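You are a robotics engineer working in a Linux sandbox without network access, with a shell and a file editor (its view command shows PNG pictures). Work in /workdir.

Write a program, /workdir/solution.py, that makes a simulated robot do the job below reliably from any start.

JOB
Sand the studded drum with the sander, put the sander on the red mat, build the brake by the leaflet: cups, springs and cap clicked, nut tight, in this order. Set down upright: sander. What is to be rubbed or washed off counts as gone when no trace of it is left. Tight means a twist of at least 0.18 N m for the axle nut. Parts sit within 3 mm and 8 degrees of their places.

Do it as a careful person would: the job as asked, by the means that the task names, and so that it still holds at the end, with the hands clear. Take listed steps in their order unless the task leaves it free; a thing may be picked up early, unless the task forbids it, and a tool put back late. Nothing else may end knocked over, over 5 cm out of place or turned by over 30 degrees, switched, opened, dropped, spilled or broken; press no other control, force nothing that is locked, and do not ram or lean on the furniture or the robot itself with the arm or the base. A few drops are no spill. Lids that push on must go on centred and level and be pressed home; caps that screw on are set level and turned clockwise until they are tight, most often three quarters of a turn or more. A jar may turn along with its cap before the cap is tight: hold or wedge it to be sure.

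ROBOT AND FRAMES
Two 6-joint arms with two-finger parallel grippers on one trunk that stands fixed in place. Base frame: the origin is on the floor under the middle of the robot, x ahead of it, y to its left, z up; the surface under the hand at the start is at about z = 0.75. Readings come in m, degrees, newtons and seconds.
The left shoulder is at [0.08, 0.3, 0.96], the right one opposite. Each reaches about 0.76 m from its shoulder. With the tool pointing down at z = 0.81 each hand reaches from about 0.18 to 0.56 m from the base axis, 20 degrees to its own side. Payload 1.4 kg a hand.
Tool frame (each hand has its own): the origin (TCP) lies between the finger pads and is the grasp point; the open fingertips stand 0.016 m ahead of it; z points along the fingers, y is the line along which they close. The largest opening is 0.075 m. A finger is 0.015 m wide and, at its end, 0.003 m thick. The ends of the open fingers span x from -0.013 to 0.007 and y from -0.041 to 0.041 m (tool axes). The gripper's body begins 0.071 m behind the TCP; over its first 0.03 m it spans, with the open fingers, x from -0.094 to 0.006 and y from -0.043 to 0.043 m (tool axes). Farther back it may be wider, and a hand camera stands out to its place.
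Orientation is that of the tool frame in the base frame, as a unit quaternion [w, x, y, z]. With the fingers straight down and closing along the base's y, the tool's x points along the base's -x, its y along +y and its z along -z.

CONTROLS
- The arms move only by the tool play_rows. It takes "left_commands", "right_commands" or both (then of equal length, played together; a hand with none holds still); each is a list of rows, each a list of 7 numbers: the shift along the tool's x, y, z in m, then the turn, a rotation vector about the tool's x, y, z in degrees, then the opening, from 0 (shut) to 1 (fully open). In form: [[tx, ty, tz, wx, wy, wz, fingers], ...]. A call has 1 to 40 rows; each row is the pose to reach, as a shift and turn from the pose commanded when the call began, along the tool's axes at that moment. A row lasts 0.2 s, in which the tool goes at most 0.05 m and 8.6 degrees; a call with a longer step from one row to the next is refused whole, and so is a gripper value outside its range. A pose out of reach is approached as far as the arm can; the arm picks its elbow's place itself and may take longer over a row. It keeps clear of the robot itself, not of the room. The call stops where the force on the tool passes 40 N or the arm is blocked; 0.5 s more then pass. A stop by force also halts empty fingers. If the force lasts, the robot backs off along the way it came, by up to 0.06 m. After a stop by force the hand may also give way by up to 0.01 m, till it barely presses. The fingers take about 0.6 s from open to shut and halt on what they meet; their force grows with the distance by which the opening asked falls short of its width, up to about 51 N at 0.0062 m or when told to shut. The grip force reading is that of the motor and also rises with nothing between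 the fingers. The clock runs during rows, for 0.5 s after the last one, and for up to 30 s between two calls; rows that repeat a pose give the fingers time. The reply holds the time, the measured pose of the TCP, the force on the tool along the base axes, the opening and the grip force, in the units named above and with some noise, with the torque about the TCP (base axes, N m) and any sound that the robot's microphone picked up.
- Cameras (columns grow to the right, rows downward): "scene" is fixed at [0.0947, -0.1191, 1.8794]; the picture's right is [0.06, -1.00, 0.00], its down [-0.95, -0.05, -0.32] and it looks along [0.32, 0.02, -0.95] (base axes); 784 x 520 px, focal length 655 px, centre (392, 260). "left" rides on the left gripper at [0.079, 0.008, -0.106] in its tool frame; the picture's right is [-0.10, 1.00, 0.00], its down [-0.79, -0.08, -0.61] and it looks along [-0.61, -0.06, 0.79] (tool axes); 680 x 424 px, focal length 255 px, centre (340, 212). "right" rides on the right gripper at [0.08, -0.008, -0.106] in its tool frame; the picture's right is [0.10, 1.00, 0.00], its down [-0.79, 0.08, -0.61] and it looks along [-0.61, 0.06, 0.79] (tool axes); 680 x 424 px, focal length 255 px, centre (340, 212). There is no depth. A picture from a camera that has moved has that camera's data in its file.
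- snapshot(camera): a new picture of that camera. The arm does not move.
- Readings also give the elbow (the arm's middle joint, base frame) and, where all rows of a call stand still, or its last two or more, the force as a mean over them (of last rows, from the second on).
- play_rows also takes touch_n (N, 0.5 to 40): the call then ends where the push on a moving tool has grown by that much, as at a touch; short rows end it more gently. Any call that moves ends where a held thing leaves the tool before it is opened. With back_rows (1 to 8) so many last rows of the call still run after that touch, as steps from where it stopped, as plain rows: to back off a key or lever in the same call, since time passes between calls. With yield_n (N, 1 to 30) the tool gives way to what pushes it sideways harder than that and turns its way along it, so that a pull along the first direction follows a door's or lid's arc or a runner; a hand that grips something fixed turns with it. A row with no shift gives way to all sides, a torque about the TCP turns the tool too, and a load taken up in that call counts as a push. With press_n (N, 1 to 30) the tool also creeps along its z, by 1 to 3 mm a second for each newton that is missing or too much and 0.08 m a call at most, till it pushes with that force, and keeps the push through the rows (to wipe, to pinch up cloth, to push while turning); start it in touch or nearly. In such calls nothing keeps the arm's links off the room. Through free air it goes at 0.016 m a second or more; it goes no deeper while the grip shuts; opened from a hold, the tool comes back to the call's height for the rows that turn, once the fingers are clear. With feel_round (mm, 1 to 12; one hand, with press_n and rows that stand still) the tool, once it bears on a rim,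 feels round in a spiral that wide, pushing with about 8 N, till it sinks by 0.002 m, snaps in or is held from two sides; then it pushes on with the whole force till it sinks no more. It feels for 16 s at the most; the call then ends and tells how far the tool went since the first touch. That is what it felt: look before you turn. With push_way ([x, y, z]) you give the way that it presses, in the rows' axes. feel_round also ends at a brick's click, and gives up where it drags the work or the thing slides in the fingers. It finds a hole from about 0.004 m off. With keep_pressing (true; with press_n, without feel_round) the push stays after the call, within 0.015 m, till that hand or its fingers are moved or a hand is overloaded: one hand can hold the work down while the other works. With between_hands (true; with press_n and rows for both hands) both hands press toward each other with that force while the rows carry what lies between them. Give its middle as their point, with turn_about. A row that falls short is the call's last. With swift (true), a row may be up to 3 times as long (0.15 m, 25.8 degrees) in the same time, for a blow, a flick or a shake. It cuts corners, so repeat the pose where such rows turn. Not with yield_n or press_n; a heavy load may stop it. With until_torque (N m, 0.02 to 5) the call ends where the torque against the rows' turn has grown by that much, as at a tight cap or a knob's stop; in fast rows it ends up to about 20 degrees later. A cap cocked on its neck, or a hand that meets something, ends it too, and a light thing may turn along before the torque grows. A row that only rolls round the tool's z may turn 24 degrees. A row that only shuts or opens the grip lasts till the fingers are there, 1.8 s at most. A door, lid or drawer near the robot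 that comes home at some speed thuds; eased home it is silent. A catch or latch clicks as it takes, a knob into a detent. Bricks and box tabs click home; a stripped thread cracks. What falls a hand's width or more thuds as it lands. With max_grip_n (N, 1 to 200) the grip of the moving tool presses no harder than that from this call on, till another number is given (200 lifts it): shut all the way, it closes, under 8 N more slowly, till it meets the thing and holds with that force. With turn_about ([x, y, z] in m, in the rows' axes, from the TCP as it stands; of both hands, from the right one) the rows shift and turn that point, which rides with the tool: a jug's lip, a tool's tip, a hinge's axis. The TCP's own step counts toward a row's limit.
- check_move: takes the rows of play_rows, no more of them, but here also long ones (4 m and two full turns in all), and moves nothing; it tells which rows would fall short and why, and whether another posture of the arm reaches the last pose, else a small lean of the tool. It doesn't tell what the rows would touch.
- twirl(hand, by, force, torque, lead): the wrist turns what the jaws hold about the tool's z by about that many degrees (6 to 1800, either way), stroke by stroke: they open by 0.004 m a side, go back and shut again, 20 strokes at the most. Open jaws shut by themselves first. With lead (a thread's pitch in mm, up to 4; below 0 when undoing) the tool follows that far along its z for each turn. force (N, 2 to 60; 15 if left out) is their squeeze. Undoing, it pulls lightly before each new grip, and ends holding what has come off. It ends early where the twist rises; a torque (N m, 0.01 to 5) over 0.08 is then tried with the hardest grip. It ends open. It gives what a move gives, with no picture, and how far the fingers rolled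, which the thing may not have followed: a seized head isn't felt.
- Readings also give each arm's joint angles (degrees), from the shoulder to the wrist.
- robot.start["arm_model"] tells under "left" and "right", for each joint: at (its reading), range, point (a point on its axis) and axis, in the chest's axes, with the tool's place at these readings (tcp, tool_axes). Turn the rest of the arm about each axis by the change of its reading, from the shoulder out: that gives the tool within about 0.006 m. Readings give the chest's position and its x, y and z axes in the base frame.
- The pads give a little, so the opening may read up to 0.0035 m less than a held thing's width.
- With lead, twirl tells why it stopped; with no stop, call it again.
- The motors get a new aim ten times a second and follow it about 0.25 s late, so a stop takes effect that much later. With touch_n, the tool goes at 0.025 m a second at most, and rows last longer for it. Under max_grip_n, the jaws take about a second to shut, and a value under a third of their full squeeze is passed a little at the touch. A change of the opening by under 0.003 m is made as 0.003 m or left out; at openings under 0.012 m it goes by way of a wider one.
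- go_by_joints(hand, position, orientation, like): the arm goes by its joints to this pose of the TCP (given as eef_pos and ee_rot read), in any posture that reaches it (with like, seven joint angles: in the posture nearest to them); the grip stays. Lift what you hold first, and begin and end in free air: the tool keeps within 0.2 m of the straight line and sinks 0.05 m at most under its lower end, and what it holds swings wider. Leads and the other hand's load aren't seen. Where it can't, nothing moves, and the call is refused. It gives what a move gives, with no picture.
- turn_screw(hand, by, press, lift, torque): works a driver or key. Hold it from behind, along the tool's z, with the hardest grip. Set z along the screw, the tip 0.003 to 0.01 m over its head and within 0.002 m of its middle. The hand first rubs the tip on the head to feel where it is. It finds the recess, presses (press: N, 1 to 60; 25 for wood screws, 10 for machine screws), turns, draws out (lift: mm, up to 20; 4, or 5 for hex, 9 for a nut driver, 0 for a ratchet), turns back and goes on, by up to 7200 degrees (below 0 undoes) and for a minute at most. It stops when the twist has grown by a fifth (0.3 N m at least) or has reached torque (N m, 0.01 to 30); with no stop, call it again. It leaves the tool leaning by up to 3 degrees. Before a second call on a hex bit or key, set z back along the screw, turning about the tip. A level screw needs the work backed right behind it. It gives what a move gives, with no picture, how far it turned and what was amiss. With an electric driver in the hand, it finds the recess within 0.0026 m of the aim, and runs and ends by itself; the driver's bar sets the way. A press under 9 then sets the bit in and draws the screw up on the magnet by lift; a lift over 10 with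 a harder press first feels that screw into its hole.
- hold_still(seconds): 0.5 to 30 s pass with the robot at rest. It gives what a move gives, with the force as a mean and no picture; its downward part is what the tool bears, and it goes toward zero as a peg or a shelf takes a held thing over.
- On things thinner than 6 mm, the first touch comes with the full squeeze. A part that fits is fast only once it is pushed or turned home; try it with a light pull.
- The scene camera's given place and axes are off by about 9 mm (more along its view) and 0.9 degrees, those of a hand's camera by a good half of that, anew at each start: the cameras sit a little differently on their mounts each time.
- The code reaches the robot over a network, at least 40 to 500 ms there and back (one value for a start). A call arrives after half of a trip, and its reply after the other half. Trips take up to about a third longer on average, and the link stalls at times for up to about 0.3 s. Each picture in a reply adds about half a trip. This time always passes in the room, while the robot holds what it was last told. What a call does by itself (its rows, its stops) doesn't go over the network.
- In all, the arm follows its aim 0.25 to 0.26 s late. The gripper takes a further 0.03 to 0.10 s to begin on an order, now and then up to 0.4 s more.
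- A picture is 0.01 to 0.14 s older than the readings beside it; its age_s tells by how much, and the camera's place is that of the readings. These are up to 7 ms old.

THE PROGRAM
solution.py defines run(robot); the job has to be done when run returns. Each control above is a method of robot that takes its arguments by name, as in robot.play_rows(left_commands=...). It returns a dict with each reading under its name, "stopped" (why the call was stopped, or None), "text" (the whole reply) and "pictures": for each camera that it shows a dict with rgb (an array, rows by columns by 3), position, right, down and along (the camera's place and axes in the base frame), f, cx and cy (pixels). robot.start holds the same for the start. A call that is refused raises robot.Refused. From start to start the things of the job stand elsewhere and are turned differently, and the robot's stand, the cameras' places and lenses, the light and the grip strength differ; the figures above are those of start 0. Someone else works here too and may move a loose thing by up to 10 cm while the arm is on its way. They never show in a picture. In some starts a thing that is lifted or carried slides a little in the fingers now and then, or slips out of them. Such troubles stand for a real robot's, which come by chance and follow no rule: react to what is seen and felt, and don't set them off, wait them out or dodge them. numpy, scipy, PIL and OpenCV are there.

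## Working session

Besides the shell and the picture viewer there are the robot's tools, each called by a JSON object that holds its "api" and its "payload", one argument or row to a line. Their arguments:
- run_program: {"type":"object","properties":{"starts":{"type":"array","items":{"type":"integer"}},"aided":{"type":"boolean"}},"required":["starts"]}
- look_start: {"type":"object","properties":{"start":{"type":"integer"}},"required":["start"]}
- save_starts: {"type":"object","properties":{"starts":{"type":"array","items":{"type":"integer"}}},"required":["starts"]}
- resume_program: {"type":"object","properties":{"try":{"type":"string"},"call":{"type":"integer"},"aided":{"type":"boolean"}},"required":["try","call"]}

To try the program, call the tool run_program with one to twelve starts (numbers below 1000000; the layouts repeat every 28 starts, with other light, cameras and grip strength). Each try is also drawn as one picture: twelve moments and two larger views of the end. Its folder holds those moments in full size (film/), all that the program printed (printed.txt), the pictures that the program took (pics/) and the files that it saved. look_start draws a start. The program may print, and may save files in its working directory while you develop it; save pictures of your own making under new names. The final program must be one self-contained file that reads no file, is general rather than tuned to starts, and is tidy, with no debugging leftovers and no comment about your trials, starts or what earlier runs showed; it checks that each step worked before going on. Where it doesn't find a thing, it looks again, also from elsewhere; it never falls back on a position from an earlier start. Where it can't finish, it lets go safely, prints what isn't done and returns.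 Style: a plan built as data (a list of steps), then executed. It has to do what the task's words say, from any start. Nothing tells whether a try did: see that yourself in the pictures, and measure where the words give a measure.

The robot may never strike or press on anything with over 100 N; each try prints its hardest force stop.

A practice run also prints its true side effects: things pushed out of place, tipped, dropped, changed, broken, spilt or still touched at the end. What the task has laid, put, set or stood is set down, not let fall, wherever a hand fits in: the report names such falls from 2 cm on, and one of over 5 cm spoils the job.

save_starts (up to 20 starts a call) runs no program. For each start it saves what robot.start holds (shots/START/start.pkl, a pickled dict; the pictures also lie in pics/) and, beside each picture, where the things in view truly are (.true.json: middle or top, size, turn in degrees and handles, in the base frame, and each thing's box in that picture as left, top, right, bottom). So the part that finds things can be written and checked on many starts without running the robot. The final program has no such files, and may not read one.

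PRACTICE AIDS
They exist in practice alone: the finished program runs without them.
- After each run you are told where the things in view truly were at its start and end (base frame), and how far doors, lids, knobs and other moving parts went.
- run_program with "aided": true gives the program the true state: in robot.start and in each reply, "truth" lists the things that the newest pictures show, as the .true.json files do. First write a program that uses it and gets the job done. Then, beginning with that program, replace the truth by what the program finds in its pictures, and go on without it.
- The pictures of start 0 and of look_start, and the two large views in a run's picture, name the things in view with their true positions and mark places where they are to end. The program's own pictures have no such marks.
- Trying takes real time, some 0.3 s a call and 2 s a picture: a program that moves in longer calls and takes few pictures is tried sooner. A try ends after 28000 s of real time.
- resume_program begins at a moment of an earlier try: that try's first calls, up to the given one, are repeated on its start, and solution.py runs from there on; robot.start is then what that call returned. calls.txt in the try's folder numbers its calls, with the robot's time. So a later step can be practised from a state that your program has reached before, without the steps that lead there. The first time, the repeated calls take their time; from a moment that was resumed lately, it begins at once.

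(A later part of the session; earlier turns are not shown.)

```bash
cd /workdir && cat src/i_kinds.py && cat src/h_room.py
```

```text
# ---------------------------------------------------------------------------------------------
# Kinds of things, and the ways to take hold of them.
# ---------------------------------------------------------------------------------------------


@dataclass(eq=False)
class Grasp:
    pose: np.ndarray    # of the tool, in the thing's frame
    width: float
    cost: float = 0.0
    last: float = 0.0   # the further cost of fitting the thing with this grasp
    above: float = 0.0  # how far above its seat the thing has to be let go
    roll: float = 0.0   # how far the jaws roll the thing about its x as they shut


@functools.cache
def pinch(floor, pitch, depth=11.0):
    """The tool at a pitch, gripping the z axis `depth` ahead of the TCP, with the fingertips down to floor."""
    pose = ry(180 - pitch) @ shift(z=-depth)
    return shift(z=floor - apply(pose, FINGER_CORNERS)[:, 2].min()) @ pose


def touch(height, pitch, opening=0.0):
    """The tool at a pitch, with the lower edge of its fingertips at a height on the z axis."""
    return Grasp(shift(z=height) @ ry(180 - pitch) @ shift(*-TIP_EDGE), opening, (pitch / 30) ** 2)


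TIP_EDGE = np.array([4.6, 0.0, 16.7])
PITCHES = (0, 10, 20, 28, 35, 42, 48, 54, 61, 66)
ALL_PITCHES = (-42, -30, -15, *PITCHES)   # what lies close to the robot is taken with the fingers pointing back


def upright_grasps(width, floor, depth=11.0, cost=0.0, **costs):
    return [Grasp(pinch(floor, pitch, depth), width, cost + (pitch < 0), **costs) for pitch in ALL_PITCHES]


def spins(count):
    return rz(np.arange(count) * 360 / count)


# Paints: the mix of the logarithms of red, green and blue that is about 1 higher on a thing than on the bench.
PAINTS = {"olive": (-10.8, 24.7, -14.8), "white": (0.5, 0.6, 0.9), "grey": (-3.0, 0, 3.0), "shiny": (-0.9, 0.5, 1.9), "black": (-1.7, -0.3, 1.1),
          "dark": (-0.9, -0.4, 0.1), "red": (1.9, -3.8, 1.9), "yellow": (-2.2, 4.4, -2.2), "brass": (-5.5, 11, -5.5),
          "tan": (2.5, 1.5, 0), "rust": (3.0, 0, -2.0), "copper": (4.5, -14, 9.5)}


@dataclass(eq=False)
class Kind:
    name: str
    shape: Shape
    paint: str
    turns: np.ndarray   # under which it looks the same
    grasps: list = ()
    spare: float = 12.0  # how much wider than itself the jaws come down on it
    weight: float = 0.0
    touches: list = ()   # of the fingertips, to press it home
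    tugs: list = ()      # pinches that are good only to draw it along
    lies: list = (np.eye(4),)   # the poses in which it rests
    faint: int = 1              # how hard it is to tell by its paint
    nearby: list = (np.eye(4),)   # the steps from a place that its paint shows, at which its edges are tried
    waist: float = np.inf       # beyond this, along its x, it is dark

    def points(self):
        size = np.ptp(self.shape.faces)
        return cloud(self.shape.faces, 1.6 if size < 150 else 2.2 if size < 300 else 8)

    def middle(self):
        return (self.points.min(0) + self.points.max(0)) / 2


def shoe_grasps(face):
    """Across the rim and lining; face: -1 for the shoe that lies turned over."""
    return [Grasp(rz(face * angle) @ shift(y=-69.8 * face) @ rz(way) @ pinch(3.6, pitch), 6.0, abs(angle) / 80 + (pitch < 0))
            for angle in (-26, -13, 13, 26) for way in (0, 180) for pitch in ALL_PITCHES[:-2]]


def spring_grasps():
    """The coil has six flats; a grip on two of them cannot roll."""
    rolls = {30: 0.0, 90: 0.0, 150: 0.0, 120: 1.5, 50: 1.0, 72: 1.0, 108: 1.0, 15: 1.5, 0: 1.5}
    return [Grasp(shift(x) @ rx(roll) @ pinch(floor, pitch, 13), 9.6, abs(x) / 60 + (3 + floor) / 3 + rolls[abs(roll)],
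                  0.0 if abs(roll) == 30 else np.inf)
            for roll in {sign * roll for roll in rolls for sign in (1, -1)}
            for x, floor in ((0, -3), (0, -1.5), (-12, -3), (-12, -1.5), (-20, -3), (-20, -1.5), (-25, -3), (0, 0))
            for pitch in PITCHES[1:-2]]


SPRING_TUGS = [Grasp(shift(x) @ rx(roll) @ rz(skew) @ pinch(-4, pitch, 14), width + abs(skew) * slope, abs(skew) / 60 + abs(x) / 30)
               for x, width, slope in ((0, 22, 0.5), (-14, 22, 0.5), (-32, 20, 0.3), (-39, 20, 0.15))
               for roll in (72, -72, 120, -120, 180) for skew in range(-50, 51, 10) for pitch in (20, 35, 42, 46, 50)]
SPRING_TUGS += [Grasp(shift(-33) @ rx(roll) @ rz(skew) @ shift(14) @ pinch(-4.3, pitch, 14), 0, 1.5 + abs(abs(skew) - 90) / 60)   # raking its wire
                for roll in (72, -72, 120, -120, 180) for skew in (*range(60, 121, 10), *range(-120, -59, 10)) for pitch in (35, 42, 46, 50)]
CYLINDER_TUGS = [Grasp(shift(-15, 0, BARREL_HEIGHT) @ rx(tilt) @ rz(skew) @ ry(180 - pitch) @ shift(z=-13), 16 + abs(skew) / 4,
                       abs(tilt) / 60 + abs(skew) / 30)
                 for tilt in range(-60, 61, 10) for skew in (0, -10, 10, -20, 20) for pitch in range(6, 87, 8)]


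PLATE = Kind("plate", PLATE_SHAPE, "olive", spins(1))
LEAFLET = Kind("leaflet", LEAFLET_SHAPE, "white", spins(1), nearby=[shift(x, y) for x in (-25, 0, 25, 50) for y in (-25, 0, 25)])
RACK = Kind("rack", RACK_SHAPE, "tan", spins(2))
STAND = Kind("stand", STAND_SHAPE, "tan", spins(2))
MAT = Kind("red mat", MAT_SHAPE, "red", spins(2))
SANDER = Kind("sander", SANDER_SHAPE, "yellow", spins(2),
              [Grasp(rz(90) @ pinch(18, pitch, 6), 57.0, last=abs(pitch - 30) / 15) for pitch in PITCHES]
              + upright_grasps(28, 18, 6, last=2.5))
CYLINDER = Kind("wheel cylinder", CYLINDER_SHAPE, "copper", spins(2),
                [Grasp(shift(x, 0, BARREL_HEIGHT) @ rx(tilt) @ pinch(-4 if tilt else -7, pitch, 9), 21.7,
                       abs(tilt) / 60 + abs(x) / 6 + (pitch < 0), (abs(tilt) > 15) / 2 if abs(tilt) < 30 and not x else np.inf,
                       roll=tilt * abs(tilt) / 62)
                 for x in (0, -12) for tilt in (0, -12, 12, -22, 22, -35, 35) for pitch in ALL_PITCHES], tugs=CYLINDER_TUGS, waist=13.2, faint=2)
RIGHT_SHOE = Kind("right shoe", SHOE_SHAPE, "black", spins(1), shoe_grasps(1), lies=[shift(z=14)])
LEFT_SHOE = Kind("left shoe", SHOE_SHAPE.placed(rx(180)), "black", spins(1), shoe_grasps(-1), lies=[shift(z=14)])
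SHOES = (RIGHT_SHOE, LEFT_SHOE)
CUP = Kind("cup", CUP_SHAPE, "brass", spins(24),
           [grasp for floor in (2.5, 5) for grasp in upright_grasps(17, floor, cost=floor / 10)]
           + upright_grasps(17, 8, 13, cost=1.0, last=2.0, above=5.5),
           touches=[touch(12, pitch) for pitch in PITCHES[1:]])
SPRING = Kind("spring", SPRING_SHAPE, "red", spins(2), spring_grasps(), 7.0, lies=[shift(z=5.2) @ rx(72), shift(z=16.2)], tugs=SPRING_TUGS,
              touches=[replace(straddle, pose=rx(roll) @ rz(skew) @ straddle.pose, cost=straddle.cost + abs(skew) / 30 + abs(roll) / 15)
                       for skew in (0, -15, 15, -30, 30) for roll in (0, -8, 8) for pitch in PITCHES[1:]
                       for straddle in [touch(3.5, pitch, 6.0 / np.cos(np.radians(skew)))]])
BEARING = Kind("bearing", BEARING_SHAPE, "grey", spins(24),
               upright_grasps(42, 2.5) + upright_grasps(42, 7, 13, cost=0.5, above=7.0)
               + [Grasp(shift(y=wall) @ pinch(7, pitch, 14), 13.5, 4.0, np.inf) for wall in (14.2, -14.2) for pitch in PITCHES[:7]],
               touches=[touch(12, pitch, 29) for pitch in PITCHES])
SPACER = Kind("spacer", SPACER_SHAPE, "dark", spins(24), upright_grasps(26.7, 20, 6))
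DRUM = Kind("drum", DRUM_SHAPE, "grey rust", spins(4), 
            [Grasp(rz(skew) @ grasp.pose, grasp.width, abs(skew) / 30) for skew in (0, -12, 12) for grasp in upright_grasps(HUB_WIDTH, 73, 5)],
            faint=2, nearby=rz(np.arange(0, 90, 18)))
WASHER = Kind("washer", WASHER_SHAPE, "grey shiny", spins(24), 
              upright_grasps(32, -1.5, 13, above=4.0) + upright_grasps(32, 0, 13, cost=0.5, above=2.5)
              + upright_grasps(32, -1.5, 13, cost=1.0, above=7.0), 8.0,
              lies=[np.eye(4), shift(z=12)])
NUT = Kind("nut", NUT_SHAPE, "brass", spins(6), upright_grasps(21.8, 2.5))
CAP = Kind("cap", CAP_SHAPE, "grey shiny", spins(24), upright_grasps(49.7, 10, 8), touches=[touch(30, pitch) for pitch in PITCHES[1:]],
           tugs=[Grasp(shift(x) @ pinch(floor, pitch, 14), 50, abs(x) / 8) for x in (0, -4, -8, -11) for floor in (12, 16, 19, 21) for pitch in range(50, 63, 2)])



def tipped(kind, roll, width, floor, turns=1, aside=0.0):
    """The kind of a thing that has fallen over about its x. It is taken along that axis, or across it where room is short."""
    shape = kind.shape.placed(rx(roll))
    low, high = shape.faces.min((0, 1)), shape.faces.max((0, 1))
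    grasps = [replace(grasp, pose=shift(y=aside) @ rz(way) @ grasp.pose) for way in (90, -90) for grasp in upright_grasps(width, floor)]
    grasps += [replace(grasp, pose=rz(way) @ grasp.pose) for way in (0, 180) for grasp in upright_grasps(high[1] - low[1], floor, cost=0.5)]
    nearby = [rz(way) @ shift(y=y) for way in (0, 180) for y in (-9, 0, 9)] if turns == 1 else kind.nearby
    return Kind(kind.name, shape.placed(shift(0, -(low[1] + high[1]) / 2, -low[2])), kind.paint, spins(turns), grasps,
                faint=kind.faint, nearby=nearby, waist=kind.waist)


TIPPED = (tipped(CUP, 90, 17, 2.5, 2), tipped(NUT, 90, 25, 4, 2), tipped(SPACER, 90, 26.7, 6, 2), tipped(CYLINDER, 94.5, 37.9, 4),
          tipped(SANDER, 93, 60, 8, aside=10), tipped(SANDER, 180, 60, 10, 2))
# ---------------------------------------------------------------------------------------------
# Room: what stands in the arms' way, and ways round it.
# ---------------------------------------------------------------------------------------------


def cloud(faces, spacing=3.0):
    """Points all over some triangles."""
    counts = np.ceil(np.linalg.norm(faces - np.roll(faces, 1, 1), axis=2).max(1) / spacing + 1e-6).astype(int)
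    points = []
    for n in np.unique(counts):
        shares = np.array([(i, j, n - i - j) for i in range(n + 1) for j in range(n + 1 - i)]) / n
        points.append((shares @ faces[counts == n]).reshape(-1, 3))
    points = np.concatenate(points)
    return points[np.unique(np.round(points / spacing * 1.2).astype(int), axis=0, return_index=True)[1]]


FINGER_CLOUDS = {s: np.r_[cloud(shape.faces[shape.faces[..., 2].min(1) > -4], 2.2), cloud(shape.faces, 7)]
                 for s, shape in FINGERS.items()}
FINGER_CORNERS = np.unique(FINGERS[1].faces.reshape(-1, 3), axis=0)
HAND_BALLS = np.array([(x, y, -86, 15) for x in np.linspace(-81, -7, 6) for y in np.linspace(-30, 30, 5)]
                      + [(x, y, -62, 9) for x in np.linspace(-72, -3, 6) for y in (-25, 25)]
                      + [(-44, y, z, 38) for y, z in ((-12, -115), (12, -115), (0, -140), (0, -166))]
                      + [(x, 0, -114, 14) for x in (10, 30, 50)] + [(84, y, -112, 24) for y in (-8, 8)], float)
HEELS = np.array([(-94.0, y, -71) for y in (-43, 43)])   # the corners of the gripper's body
ALL_ROUND = unit(cloud(prism(box(-1, 1, -1, 1), -1, 1, GREY).faces, 0.6))
ARM_RADIUS, WAY_MARGIN = 42.0, 18.0
PLATFORM = np.array([168.0, 132.0])   # x of the front edge and z of the top of the robot's own stand


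def finger_points(opening):
    return np.concatenate([points + [0, s * opening / 2, 0] for s, points in FINGER_CLOUDS.items()])


def finger_height(poses, opening):
    """How high the fingers' lowest point is over the bench."""
    up = poses[..., 2, :3].copy()
    up[..., 1] = -np.abs(up[..., 1])
    return (up @ FINGER_CORNERS.T).min(-1) + up[..., 1] * opening / 2 + poses[..., 2, 3]


def way_back(pose):
    """The way back from a pose of the tool: as upright as the jaws allow."""
    closing = pose[..., :3, 1]
    return unit(UP - closing * closing[..., 2:])


def backed(pose, distance):
    moved = pose.copy()
    moved[..., :3, 3] += way_back(pose) * distance
    return moved


def strain(joints):
    """The cost of a posture: near the arm's full stretch, near a joint's end, or far twisted."""
    room = np.minimum(joints - JOINT_RANGE[0], JOINT_RANGE[1] - joints)
    ends = (np.clip(1 - room / [20, 20, 35, 20, 20, 15], 0, 1) ** 2).sum(-1) * 3
    return np.nan_to_num(ends + np.abs(joints[..., 4] - 90) / 90 + np.abs(joints[..., 5]) / 150, nan=np.inf, posinf=np.inf)


class Room:
    """The obstacles for one hand, as points; load: points of what it holds, in the tool's frame."""

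    def __init__(self, hand, points, load=np.zeros((0, 3))):
        self.side, self.load, self.shunned = hand.side, load, hand.shunned
        self.unfoot, self.error = inv(hand.foot(hand.belief.mean)), hand.error(hand.belief.mean)
        self.tree = cKDTree(points, balanced_tree=False, compact_nodes=True)

    def gap(self, points, radii=0.0, far=20.0):
        bound = far + np.max(radii)
        distances = self.tree.query(points, eps=0.05, distance_upper_bound=bound)[0]
        return (distances.clip(0, bound) - radii).min(-1, initial=far)

    def joints(self, poses):
        """The joint angles for poses; NaN where the arm cannot take them or the hand meets the robot or the bench."""
        joints = inverse(self.side, self.unfoot @ poses)
        both = np.stack([joints, joints - self.error])
        fits = np.asarray(((both > JOINT_RANGE[0] + 2) & (both < JOINT_RANGE[1] - 2)).all((0, -1)))
        centres, radii = apply(poses[fits], HAND_BALLS[:, :3]), HAND_BALLS[:, 3]
        stand = np.linalg.norm(np.maximum(centres[..., ::2] - PLATFORM, 0), axis=-1)
        foot = np.linalg.norm(np.maximum(centres - shoulder(self.side), [-np.inf, -np.inf, 0]), axis=-1) - 108
        fits[fits] = (np.minimum.reduce([stand, foot, centres[..., 2] + 8]) - radii).min(-1) > 3
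        fits[fits] = apply(poses[fits], HEELS)[..., 2].min(-1) > 4
        return np.where(fits[..., None], joints, np.nan)

    def arm_gap(self, poses, joints):
        elbow, wrist, swing = (link[..., :3, 3] for link in link_poses(self.side, joints)[2:5])
        centres = np.concatenate([np.linspace(elbow, wrist, 8), np.linspace(wrist, swing, 3)[1:]])
        return np.minimum(self.gap(np.moveaxis(centres, 0, -2), ARM_RADIUS),
                          self.gap(apply(poses, HAND_BALLS[:, :3]), HAND_BALLS[:, 3]))

    def free(self, poses, opening):
        """The least free space round the arm, the fingers and the load, for each of some poses."""
        joints = self.joints(poses)
        points = apply(poses, np.r_[finger_points(opening)[::3], self.load])
        gaps = np.minimum.reduce([self.arm_gap(poses, np.nan_to_num(joints)), self.gap(points), points[..., 2].min(-1)])
        return np.where(np.isnan(joints).any(-1), -100.0, gaps)

    def bounds(self, poses, opening, rise=0.0):
        """What speaks against the tool's being at poses, and some way above them, as far as the arm and the bench go."""
        height = finger_height(poses, opening)
        costs, open_ones = np.full(height.shape, np.inf), (height > -0.6) & (poses[..., 2, 2] < -0.1)
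        costs[open_ones] = strain(self.joints(poses[open_ones])) + np.clip(1 - height[open_ones] / 1.5, 0, None) / 2
        open_ones = costs < np.inf
        costs[open_ones] += np.where(np.isnan(self.joints(backed(poses[open_ones], 25))).any(-1), np.inf, 0)
        if rise:
            costs[open_ones] = np.maximum(costs[open_ones], strain(self.joints(shift(z=rise) @ poses[open_ones])))
        return costs

    def crowding(self, pose, opening):
        """What speaks against a pose, and the way to it, for the things around."""
        arm = self.arm_gap(pose, self.joints(pose))
        if arm < 3:
            return np.inf
        fingers = self.gap(apply(np.stack([backed(pose, back) for back in range(0, 41, 10)]), finger_points(opening)), far=6).min()
        likeness = sum(np.exp(-np.square(pose_step(inv(other) @ pose) / [30, 30, 30, 15, 15, 15]).sum()) for other in self.shunned)
        return np.inf if fingers < 1.4 else 2 * max(1 - arm / 15, 0) + 2 * max(1 - fingers / 5, 0) + 2 * likeness

    def raised(self, pose, height, opening=None):
        """The pose at no less than a height, moved aside as far as the arm and, given an opening, the room need."""
        asides = np.r_[[[0, 0]], *(ring(radius, 8) for radius in (15, 35, 60, 100, 140))]
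        outward = rz(heading(pose[:3, 3] - shoulder(self.side)))
        poses = np.repeat(pose[None], len(asides), 0)
        poses[:, :3, 3] += apply(outward, np.c_[asides, np.full(len(asides), max(height - pose[2, 3], 0))])
        costs = np.linalg.norm(asides, axis=1) + np.where(np.isnan(self.joints(poses)).any(1), np.inf, 0)
        near = np.argsort(costs, kind="stable")[:17]
        if opening is not None and costs[near[0]] < np.inf:
            costs[near] -= 4 * self.free(poses[near], opening)
        return poses[near[costs[near].argmin()]] if costs[near[0]] < np.inf else pose

    def clear_of(self, pose, distance):
        """The pose drawn back from a grasp by a distance, or by as much of it as the arm can."""
        poses = np.array([backed(pose, share * distance) for share in (1, 0.85, 0.7, 0.5, 0.3, 0)])
        return poses[np.isnan(self.joints(poses)).any(1).argmin()]

    def steady(self, pose, opening):
        """The pose drawn towards the shoulder till the arm is out of its last stretch, where it trembles."""
        inward = unit((shoulder(self.side) - pose[:3, 3]) * [1, 1, 0])
        poses = np.array([shift(*distance * inward) @ pose for distance in range(0, 31, 3)])
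        fits = self.joints(poses)[:, 2] > TREMBLING + 5
        return pose if fits[0] else poses[(fits & (self.free(poses, opening) > 3)).argmax()]

    def stretch(self, first, second):
        """Poses between two, evenly spread in the joints."""
        ends = inverse(self.side, self.unfoot @ np.stack([first, second]))
        if np.isnan(ends).any():
            return second[None]
        count = int(max(row_count(first, second, 20), np.abs(ends[1] - ends[0]).max() / 5)) + 1
        return inv(self.unfoot) @ forward(self.side, np.linspace(*ends, count + 1)[1:])

    def way(self, start, goal, opening):
        """Poses that lead to a goal, as low as the room allows; None if there is no way."""
        ends = np.stack([start, goal])
        spaces = self.free(ends, opening)
        if spaces[1] < -5:
            return None
        best, least = None, -15.0
        for height in [None, *np.arange(ends[:, 2, 3].min() + 25, 380, 25)]:
            stops = [start, goal] if height is None else [start, *(self.raised(end, height, opening) for end in ends), goal]
            poses = np.concatenate([self.stretch(*pair) for pair in itertools.pairwise(stops)])
            distances = np.linalg.norm(poses[:, None, :3, 3] - ends[:, :3, 3], axis=2)
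            needed = np.where(spaces > -100, spaces - 3 + 0.25 * distances, np.where(distances < 30, -100, WAY_MARGIN))
            gaps = self.free(poses, opening)
            spare = (gaps - needed.min(1).clip(None, WAY_MARGIN)).min()
            if spare >= 0:
                return poses
            if spare > least + 1 and gaps.min() > min(spaces.min() - 2, 3):
                best, least = poses, spare
        LOG("NARROW", least, spaces)
        return best
```

```bash
cd /workdir && tmp/lg 084_122 0 5000 "took|tug|FAILED|END" 220 | head -40; tmp/lg 083_144 0 5000 "cap|tug" 200 | head -30; ls runs | grep -E "_start(4|32|60|88|116|144|10|38|66|94|122)$"
```

```text
[15] took cap left off [-19.6 2.2 -3.6 -0.4 -2.4 0.6] opening 0.0 [4.9 -0.1 -2 ]
[15] tug [-55 0.8 0 ] 50
[18] FAILED click the cap on the cap was out of reach and has been drawn nearer fit:3135 insert:3080 fetch:1883 tug:1784
[39] took cap left off [22.2 -2.4 5.2 0.6 3.3 -0.9] opening 0.0 [-4 -0.8 -0.2]
[39] tug [-55 0.7 0 ] 50
[42] FAILED click the cap on the cap was out of reach and has been drawn nearer fit:3135 insert:3080 fetch:1883 tug:1784
[62] took cap left off [-5.3 0.2 -0.7 -0 -0.5 0.1] opening 0.0 [3.5 -0.3 -1.7]
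[62] tug [-55 0.8 0 ] 50
[65] FAILED click the cap on the cap was out of reach and has been drawn nearer fit:3135 insert:3080 fetch:1883 tug:1784
[89] took cap left off [0.2 0.8 -0.1 -0.3 -0.1 0.1] opening 0.0 [2.3 0 -1 ]
[89] tug [-55 0.7 0 ] 50
[92] FAILED click the cap on the cap was out of reach and has been drawn nearer fit:3135 insert:3080 fetch:1883 tug:1784
[113] took cap left off [-4.9 0.4 -1.7 -0.1 -0.6 0.2] opening 0.0 [2 0.5 -0.6]
[113] tug [-55 0.7 0 ] 50
[116] FAILED click the cap on the cap was out of reach and has been drawn nearer fit:3135 insert:3080 fetch:1883 tug:1784
[139] FAILED click the cap on something is in the way at the cap fit:3135 insert:3080 fetch:1883 tug:1774 close_on:1721
[142] FAILED click the cap on the cap is out of reach fit:3135 insert:3080 fetch:1884
[145] FAILED click the cap on the left hand was held up on its way find_again:2892 views_of:2851 travel:1443 move:1456
[168] FAILED click the cap on something is in the way at the cap fit:3135 insert:3080 fetch:1883 tug:1774 close_on:1721
[171] FAILED click the cap on the cap is out of reach fit:3135 insert:3080 fetch:1884
[174] FAILED click the cap on the left hand was held up on its way find_again:2892 views_of:2851 travel:1443 move:1456
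[198] took cap left off [-3.8 0.6 0.2 0 -0.1 -0 ] opening 0.0 [4.9 1.1 -2.2]
[198] tug [-55 0.7 0 ] 50
[201] FAILED click the cap on the cap was out of reach and has been drawn nearer fit:3135 insert:3080 fetch:1883 tug:1784
[224] FAILED click the cap on something is in the way at the cap fit:3135 insert:3080 fetch:1883 tug:1774 close_on:1721
[227] FAILED click the cap on the cap is out of reach fit:3135 insert:3080 fetch:1884
[227] END failed 17 the cap is out of reach
[63] seek 0 cap 1.80 [170.9 256.2 0.1] [(0.43,0.68),(0.26,0.3)]
[361] tug [-36 17.5 0 ] 47.0
[364] FAILED click the far spring in the spring was out of reach and has been drawn nearer fit:3118 insert:3063 fetch:1861 tug:1768
[1084] STEP 17 click the cap on t 1875.0 cpu 166.6
[1084] route cap 2.0 2 l10@[764 371 0]:1.9 l10@[592 117 133]:0.2
[1086] look l cap:0.73/166 f0.82 s1.8 
[1088] look l cap:0.48/153 f0.82 s4.8 
[1096] FAILED click the cap on something is in the way at the cap fit:3118 insert:3063 fetch:1870 take:1783 grip:1720 close_on:1708
[1098] route cap 4.6 2 l10@[767 373 0]:4.4 l10@[592 117 133]:0.2
[1100] look l cap:0.70/166 f0.82 s5.0 BAD
[1100] look l cap:0.71/166 f0.82 s3.0 
[1102] look l cap:0.26/153 f0.82 s10.3 BAD
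[1102] look l cap:0.27/153 f0.82 s4.6 BAD
[1102] FAILED click the cap on the cap is not where it should be fit:3118 insert:3063 fetch:1870 take:1783 grip:1720 close_on:1703 look:1696
[1110] again 0 cap False 1.28 [766.6 373.2 15.3]
[1110] route cap 4.9 2 l10@[767 373 0]:4.7 l10@[592 117 133]:0.2
[1112] look l cap:0.73/166 f0.82 s4.1 
[1114] look l cap:0.25/154 f0.82 s10.3 BAD
[1114] look l cap:0.27/154 f0.82 s4.6 BAD
[1114] FAILED click the cap on the cap is not where it should be fit:3118 insert:3063 fetch:1870 take:1783 grip:1720 close_on:1703 look:1696
[1122] again 0 cap False 1.43 [757.8 373 15.2]
[1128] again 1 cap False 1.40 [766.8 372.7 15.3]
[1128] route cap 4.4 2 l10@[767 373 0]:4.2 l10@[592 117 133]:0.2
[1130] look l cap:0.71/165 f0.81 s3.8 
[1132] look l cap:0.36/153 f0.82 s3.3 
[1142] FAILED click the cap on something is in the way at the cap fit:3118 insert:3063 fetch:1870 take:1783 grip:1720 close_on:1708
[1146] look l cap:0.20/165 f0.82 s7.2 BAD
[1146] look l cap:0.19/166 f0.82 s2.0 BAD
[1146] FAILED click the cap on the cap is not where it should be fit:3118 insert:3063 fetch:1867 tug:1758 close_on:1701 look:1696
[1154] again 0 cap False 1.80 [765.1 371.7 15.5]
057_start10
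057_start4
058_start10
058_start4
060_start4
061_start10
066_start32
066_start38
067_start32
067_start38
068_start66
069_start94
070_start94
078_start116
083_start122
083_start144
084_start122
087_start122
```

```bash
cd /workdir && grep -n "CAP_SHAPE" -A2 src/f_parts.py; cat tmp/t102.py; ls runs/083_start144 | head; grep -n "^CAP = " -A1 runs/083_start144/*.py tmp/*.py 2>/dev/null | cut -c1-260 | head; tmp/lg 083_144 1140 5000 "took|tug|FAILED|END|route" 200 | head -40;  tmp/lg 083_122 1153 5000 "took|tug|FAILED|END|route" 200 | head -40; tmp/lg 078_116 900 5000 "took cap|tug|FAILED|END|route cap" 200 | tail -12
```

```text
49:CAP_SHAPE = lathe([(0, 0, 0), (29.5, 0, 4), (29.5, 7.3, 3), (24.85, 7.3, 0), (24.85, 25.4, 3), (20.5, 30, 1), (0, 30, 0)], STEEL)
50-
51-CONE = np.array([(74.85, 45.1), (48.5, 66.8)])
import sys; sys.path.insert(0,'tmp')
from t94 import *
np.set_printoptions(precision=1,suppress=True,linewidth=200)
m,cell=transfer('083_start139',373,374,'route'); sp=max([t for t in cell.things if t.kind is m.SPRING],key=lambda t:t.pose[0,3]); sp.put(m.shift(708.8,290.8,4.3)@m.turn([61.8,43.3,58.8]),m.RESTING)
sp=max([t for t in cell.things if t.kind is m.SPRING],key=lambda t:t.pose[0,3])
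print(sp.pose.round(2), cell.plate.pose[:3,3], cell.the(m.RACK).pose[:3,3], cell.the(m.LEAFLET).pose[:3,3], m.heading(cell.the(m.LEAFLET).pose[:3,0]))
h=cell.hands[0]; R=cell.room(h,[sp]); out=[]
for g in m.SPRING_TUGS:
    for t in m.SPRING.turns:
        T=sp.pose@t@g.pose; op=min(g.width+7,75)
        b=R.bounds(T[None],np.array([op]))[0]
        if b<np.inf:
            fg=R.gap(m.apply(np.stack([m.backed(T, back) for back in range(0, 41, 10)]), m.finger_points(op)), far=6).min()
            out.append((b+g.cost,R.crowding(T,op),g.width,m.apply(T,m.GRIP_POINT),m.lean(T),m.finger_height(T,op),m.heading(T[:3,2]),R.arm_gap(T,R.joints(T)),fg,R.joints(T)))
for o in sorted(out,key=lambda o:o[0]+min(o[1],5))[:60]: print(*[np.round(a,1) if not isinstance(a,tuple) else a for a in o])
calls.pkl
calls.txt
film
film.png
log.txt
pics
printed.txt
solution.py
state_1084.pkl
state_1241.pkl
runs/083_start144/solution.py:1319:CAP = Kind("cap", CAP_SHAPE, "grey shiny", spins(24), upright_grasps(49.7, 10, 8), touches=[touch(30, pitch) for pitch in PITCHES[1:]],
runs/083_start144/solution.py-1320-           tugs=[Grasp(shift(x) @ pinch(floor, pitch, 14), 50, abs(x) / 8) for x in (0, -4, -8) for floor in (12, 16, 19) for pitch in range(50, 61, 2)])
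--
tmp/fin.py:1326:CAP = Kind("cap", CAP_SHAPE, "grey shiny", spins(24), upright_grasps(49.7, 10, 8), touches=[touch(30, pitch) for pitch in PITCHES[1:]],
tmp/fin.py-1327-           tugs=[Grasp(shift(x) @ pinch(floor, pitch, 14), 50, abs(x) / 8) for x in (0, -4, -8, -11) for floor in (12, 16, 19, 21) for pitch in range(50, 63, 2)])
[1142] FAILED click the cap on something is in the way at the cap fit:3118 insert:3063 fetch:1870 take:1783 grip:1720 close_on:1708
[1146] FAILED click the cap on the cap is not where it should be fit:3118 insert:3063 fetch:1867 tug:1758 close_on:1701 look:1696
[1154] route cap 6.5 2 l10@[765 372 0]:6.4 l10@[592 117 133]:0.2
[1166] FAILED click the cap on something is in the way at the cap fit:3118 insert:3063 fetch:1870 take:1783 grip:1720 close_on:1708
[1168] route cap 9.2 1 l10@[769 372 1]:9.1 l10@[592 117 133]:0.2
[1182] FAILED click the cap on something is in the way at the cap fit:3118 insert:3063 fetch:1870 take:1783 grip:1720 close_on:1708
[1184] route cap 11.5 1 l10@[770 372 1]:11.3 l10@[592 117 133]:0.2
[1186] FAILED click the cap on the cap is not where it should be fit:3118 insert:3063 fetch:1870 take:1783 grip:1720 close_on:1701 look:1696
[1194] route cap 10.3 2 l10@[766 369 0]:10.1 l10@[592 117 133]:0.1
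[1198] FAILED click the cap on the cap is not where it should be fit:3118 insert:3063 fetch:1870 take:1783 grip:1720 close_on:1703 look:1696
[1212] route cap 10.8 1 l10@[768 371 0]:10.6 l10@[592 117 133]:0.1
[1221] took cap left off [-0.3 -0.7 -0.4 -0.1 0.2 -0.1] opening 49.0 [-1.1 -0.2 2.6]
[1223] route cap -0.1 1 l1@[759 381 33]:0.0 l1@[592 117 133]:-0.1
[1242] END ok
[1155] FAILED click the cap on the cap is not where it should be fit:3118 insert:3063 fetch:1867 tug:1758 close_on:1701 look:1696
[1158] FAILED click the cap on the left hand was held up on its way find_again:2875 views_of:2834 travel:1431 move:1444
[1167] FAILED click the cap on the cap is out of reach fit:3118 insert:3063 fetch:1868
[1173] FAILED click the cap on the cap is out of reach fit:3118 insert:3063 fetch:1868
[1179] FAILED click the cap on the cap is out of reach fit:3118 insert:3063 fetch:1868
[1185] FAILED click the cap on the cap is out of reach fit:3118 insert:3063 fetch:1868
[1191] FAILED click the cap on the cap is out of reach fit:3118 insert:3063 fetch:1868
[1197] FAILED click the cap on the cap is out of reach fit:3118 insert:3063 fetch:1868
[1203] FAILED click the cap on the cap is out of reach fit:3118 insert:3063 fetch:1868
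[1209] FAILED click the cap on the cap is out of reach fit:3118 insert:3063 fetch:1868
[1217] FAILED click the cap on the cap is not where it should be fit:3118 insert:3063 fetch:1867 tug:1758 close_on:1701 look:1696
[1220] FAILED click the cap on the left hand was held up on its way find_again:2875 views_of:2834 travel:1431 move:1444
[1229] FAILED click the cap on the cap is out of reach fit:3118 insert:3063 fetch:1868
[1237] FAILED click the cap on the cap is not where it should be fit:3118 insert:3063 fetch:1867 tug:1758 close_on:1701 look:1696
[1237] END failed 17 the cap is not where it should be
[1123] route cap 2.4 2 l10@[764 373 0]:2.3 l10@[592 118 133]:0.0
[1127] FAILED click the cap on the cap is not where it should be fit:3111 insert:3056 fetch:1864 take:1777 grip:1714 close_on:1697 look:1690
[1170] FAILED click the cap on the cap is nowhere to be seen find_again:2886
[1170] END failed 17 the cap is nowhere to be seen
```

```bash
cd /workdir && cat src/k_route.py src/d_kin.py
```

```text
# ---------------------------------------------------------------------------------------------
# Routes: which hand takes a thing by which grasp, and where it is set down for a new grasp.
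# ---------------------------------------------------------------------------------------------

REGRASP_COST = 1.5
FREE_BENCH = box(-215, 100, -390, 340)   # in the plate's frame
BEARING_TOP, COIL_FLAT = 12.0, 4.8
ACROSS_BEARING = ((0, 6.5), (0, -6.5), (8, 0), (-8, 0))


@dataclass
class Leg:
    """One carry: the thing counts as lying at `source` for the grasp, and is put at `target`."""
    hand: Hand
    grasp: Grasp
    source: np.ndarray
    target: np.ndarray
    final: bool


class Holds:
    """The cost of holding a thing at each of some places by each hand and grasp; rough until it is checked."""

    def __init__(self, rooms, pairs, places, spare, costs=0.0, rise=0.0):
        self.rooms, self.pairs, self.places = rooms, pairs, places
        self.openings = np.minimum([grasp.width + spare for _, grasp in pairs], FULL_OPENING)
        self.grasps = np.array([grasp.pose for _, grasp in pairs])
        self.lifts = np.array([shift(z=grasp.above * bool(rise)) for _, grasp in pairs])
        self.costs = np.zeros((*places.shape[:2], len(pairs))) + costs
        for (hand, room), place in itertools.product(rooms.items(), range(len(places))):
            own = np.array([pair[0] is hand for pair in pairs])
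            self.costs[place][:, own] += room.bounds(self.tools(places[place, :, None], own), self.openings[own], rise)
        self.checked = self.costs == np.inf
        self.best = self.costs.min(1)

    def tools(self, poses, pairs):
        return self.lifts[pairs] @ poses @ self.grasps[pairs]

    def turn(self, place, pair):
        return self.costs[place, :, pair].argmin()

    def pose(self, place, pair):
        return self.places[place, self.turn(place, pair)]

    def check(self, place, pair):
        """Makes a cost exact; tells whether it was so already."""
        key = place, self.turn(place, pair), pair
        if self.checked[key]:
            return True
        self.costs[key] += self.rooms[self.pairs[pair][0]].crowding(self.tools(self.places[key[:2]], pair), self.openings[pair]) - 0.15
        self.checked[key], self.best[place, pair] = True, self.costs[place, :, pair].min()
        return False

    def choose(self):
        """The best hand, grasp and pose of the thing for the first place, or None."""
        while not self.check(0, self.best[0].argmin()):
            pass
        pair = self.best[0].argmin()
        LOG("choose", self.best[0, pair], self.pairs[pair][0].side, lean(self.pairs[pair][1].pose))
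        return (*self.pairs[pair], self.pose(0, pair)) if self.best[0, pair] < np.inf else None


def best_hold(cell, thing, grasps, spare):
    rooms = {hand: cell.room(hand, [thing]) for hand in cell.hands}
    pairs = [(hand, grasp) for hand in cell.hands for grasp in grasps]
    costs = [grasp.cost + hand.parked / 2 for hand, grasp in pairs]
    return pairs and Holds(rooms, pairs, (thing.pose @ thing.kind.turns)[None], spare, costs).choose()


def open_places(cell, thing, allowed=lambda place: True):
    """Places on the bench that have room for a thing, each with its cost."""
    others = np.concatenate([apply(other.pose, other.kind.points[::4])[:, :2] for other in cell.things if other is not thing])
    size = np.linalg.norm(thing.kind.points - thing.kind.middle, axis=1).max()
    low, high = FREE_BENCH[0] + size / 3, FREE_BENCH[2] - size / 3
    grid = apply(cell.plate.pose, np.mgrid[low[0]:high[0]:15, low[1]:high[1]:15, 0:1].reshape(3, -1).T) * [1, 1, 0]
    space = cKDTree(others).query(grid[:, :2])[0] - size
    reach = np.min([np.abs(np.linalg.norm((grid - shoulder(side))[:, :2], axis=1) - 380) for side in SIDES], 0)
    costs, places = np.clip(1 - space / 45, 0, None), []
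    for k in np.argsort(costs + reach / 400):
        if space[k] > 8 and len(places) < 10 and all(np.linalg.norm(grid[k] - place) > 70 for place, _ in places) and allowed(grid[k]):
            places.append((grid[k], costs[k]))
    return places


def bench_spots(cell, thing, allowed=lambda place: True):
    """Poses in which a thing can lie on an open part of the bench, each with its cost."""
    yaws = np.arange(0, 360 / (2 if thing.kind in (CYLINDER, SANDER) else 1), 30) if len(thing.kind.turns) < 4 else [0]
    return [(shift(*place) @ rz(yaw) @ lying(thing.kind, 0), cost) for place, cost in open_places(cell, thing, allowed) for yaw in yaws]


def spots_for(cell, thing):
    """Where a thing can be set down for a new grasp."""
    kind = thing.kind
    spots = bench_spots(cell, thing)
    if kind is CYLINDER:
        spots += [(cell.plate.pose @ shift(x, y, DECK) @ rz(yaw), 0.5)
                  for x in (-30, 30) for y in (-42, 42) for yaw in range(0, 180, 15)]
    if kind is SPRING:
        spots += [(pose @ rx(48), cost) for pose, cost in spots[:36]]
        for bearing in (other for other in cell.things if other.kind is BEARING and not other.holder):
            room, top = cell.room(cell.hands[0], [thing, bearing]), shift(*apply(bearing.pose, [0, 0, BEARING_TOP + COIL_FLAT]))
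            poses = [top @ rz(yaw) @ shift(*aside) @ rx(roll)
                     for roll, end in ((0, 180), (60, 360)) for yaw in range(0, end, 30) for aside in ACROSS_BEARING]
            spots += [(pose, 0.3) for pose in poses if room.gap(apply(pose, kind.points[::5])) > 8]
    return spots


def route(cell, thing, goals, rise, strictness=4.0):
    """The first leg of the best way to bring a thing to one of some poses, or None; seats are entered from a rise."""
    kind, holder = thing.kind, thing.holder
    rooms = {hand: cell.room(hand, [thing]) for hand in cell.hands}
    pairs = [(hand, grasp) for hand in cell.hands for grasp in kind.grasps]
    if holder in cell.hands:
        pairs += [(holder, holder.grasp), (holder, replace(holder.grasp, pose=inv(thing.pose) @ holder.pose))]
    own_costs = np.array([grasp.cost for _, grasp in pairs])
    last_costs = np.array([grasp.last for _, grasp in pairs])
    ends = Holds(rooms, pairs, np.array([goals]), *((3, last_costs, rise) if rise else (kind.spare,)))
    first = Holds(rooms, pairs, (thing.pose @ kind.turns)[None], kind.spare, own_costs)
    if holder in cell.hands:
        first.costs[:], first.checked[:] = np.inf, True
        first.costs[0, 0, -2:] = strictness * (0.2 if holder.grasp.above else 1), 0   # as it was meant, and as it is
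        if twist(pairs[-1][1].pose, holder.grasp.pose) > 25:
            first.costs[0, 0, -2] = np.inf
        first.best = first.costs.min(1)
    spots, spot_costs = zip(*spots_for(cell, thing))
    stops = Holds(rooms, pairs, np.array(spots)[:, None] @ kind.turns, kind.spare)
    retake = np.where(np.arange(len(pairs)) < 2 * len(kind.grasps), own_costs, np.inf)
    for count in itertools.count():
        to_go, tables = ends.best[0], []
        for _ in range(3):
            takes = stops.best + (retake + to_go)
            puts = stops.best + (takes.min(1) + spot_costs + REGRASP_COST)[:, None]
            tables.append((to_go, takes, puts))
            to_go = np.minimum(to_go, puts.min(0))
        pair = (first.best[0] + to_go).argmin()
        total = first.best[0, pair] + to_go[pair]
        if total == np.inf:
            return None
        steps = [(first, 0, pair)]
        for direct, takes, puts in tables[::-1]:
            if puts[:, pair].min() < direct[pair]:
                spot = puts[:, pair].argmin()
                steps += [(stops, spot, pair), (stops, spot, takes[spot].argmin())]
                pair = steps[-1][2]
        steps.append((ends, 0, pair))
        if all([holds.check(place, pair) for holds, place, pair in steps]):
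            holds, place, pair = steps[1]
            LOG("route", kind.name, total, count, *[f"{pairs[p][0].side[0]}{p % len(kind.grasps)}@{h.pose(s, p)[:3, 3].round().astype(int)}:{h.best[s, p]:.1f}" for h, s, p in steps])
            return Leg(*pairs[pair], first.pose(0, pair), holds.pose(place, pair), holds is ends)



# ---------------------------------------------------------------------------------------------
# The arms' kinematics. Joints: base, shoulder, elbow, wrist pitch, wrist swing, roll.
# ---------------------------------------------------------------------------------------------

SIDES = {"left": 1, "right": -1}
UPPER_ARM, FOREARM, FOREARM_BEND, WRIST = 264.0, 252.3, 13.78, 74.0
FULL_STRETCH = 515.0   # from the shoulder to the wrist
TCP_FROM_WRIST = np.array([44.0, 0.0, 166.4])
LINK_MASSES = {1: (1.2, (0, 0, 132)), 2: (0.8, (0, 0, 130)), 3: (0.4, (-20, 0, 50)), 4: (0.4, (0, 0, 20)),
               5: (0.7, (10, 0, 80))}


def shoulder(side):
    return np.array([60.0, 300.0 * SIDES[side], 210.0])


def link_poses(side, joints):
    """The poses of the six links, each with its origin on its joint's axis, and of the tool."""
    s, joints = SIDES[side], np.moveaxis(joints, -1, 0)
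    steps = (shift(*shoulder(side)) @ rz(-s * joints[0]), shift(20) @ ry(joints[1]),
             shift(z=UPPER_ARM) @ ry(joints[2] - FOREARM_BEND), shift(z=FOREARM) @ ry(joints[3] + FOREARM_BEND),
             shift(z=WRIST) @ rx(s * (90 - joints[4])), rz(-s * joints[5]), shift(*TCP_FROM_WRIST))
    return list(itertools.accumulate(steps, np.matmul))


def forward(side, joints):
    return link_poses(side, joints)[-1]


def inverse(side, pose, short=0.0):
    """The joint angles for one or many poses of the tool, elbow up; NaN where the arm falls short by more than is allowed."""
    s = SIDES[side]
    x, y, z = np.moveaxis(pose[..., :3, 3] - pose[..., :3, :3] @ TCP_FROM_WRIST - shoulder(side), -1, 0)
    base = angle_of(x, y)
    local = rz(-base) @ pose
    pitch = angle_of(local[..., 2, 2], local[..., 0, 2]) % 360
    local = ry(-pitch) @ local
    swing = angle_of(local[..., 2, 2], -local[..., 1, 2])
    local = rx(-swing) @ local
    roll = angle_of(local[..., 0, 0], local[..., 1, 0])
    out = np.hypot(x, y) - 20 - WRIST * np.sin(np.radians(pitch))
    up = z - WRIST * np.cos(np.radians(pitch))
    span = np.hypot(out, up)
    cosine = (span.clip(20, FULL_STRETCH) ** 2 - UPPER_ARM ** 2 - FOREARM ** 2) / (2 * UPPER_ARM * FOREARM)
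    bend = np.arccos(np.where(span < FULL_STRETCH + short, cosine, np.nan))
    upper = angle_of(up, out) - angle_of(UPPER_ARM + FOREARM * cosine, FOREARM * np.sin(bend))
    elbow = np.degrees(bend) + FOREARM_BEND
    return np.stack([-s * base, upper, elbow, pitch - upper - elbow, 90 - s * swing, -s * roll], -1)


def screws(side, links):
    """Columns: the motion, in the base's axes, for one degree of each joint."""
    s = SIDES[side]
    axes = np.array([link[:3, k] * sign for link, k, sign in zip(links, (2, 1, 1, 1, 0, 2), (-s, 1, 1, 1, -s, -s))])
    return np.c_[np.radians(np.cross([link[:3, 3] for link in links[:6]], axes)), axes].T


def joint_torques(side, joints, force, point, torque=(0.0, 0.0, 0.0)):
    """What a force (N) at a point of the tool and a torque (N m) come to at the joints."""
    moment = np.cross(point, force) / 1000 + torque
    return screws(side, link_poses(side, joints)).T @ np.r_[np.degrees(force) / 1000, moment]


def weight_torques(side, joints):
    links = link_poses(side, joints)
    motions, torques = screws(side, links), np.zeros(6)
    for k, (mass, centre) in LINK_MASSES.items():
        force = -9.81 * mass * UP
        torques[:k + 1] += motions[:, :k + 1].T @ np.r_[np.degrees(force), np.cross(apply(links[k], centre), force)] / 1000
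    return torques
```

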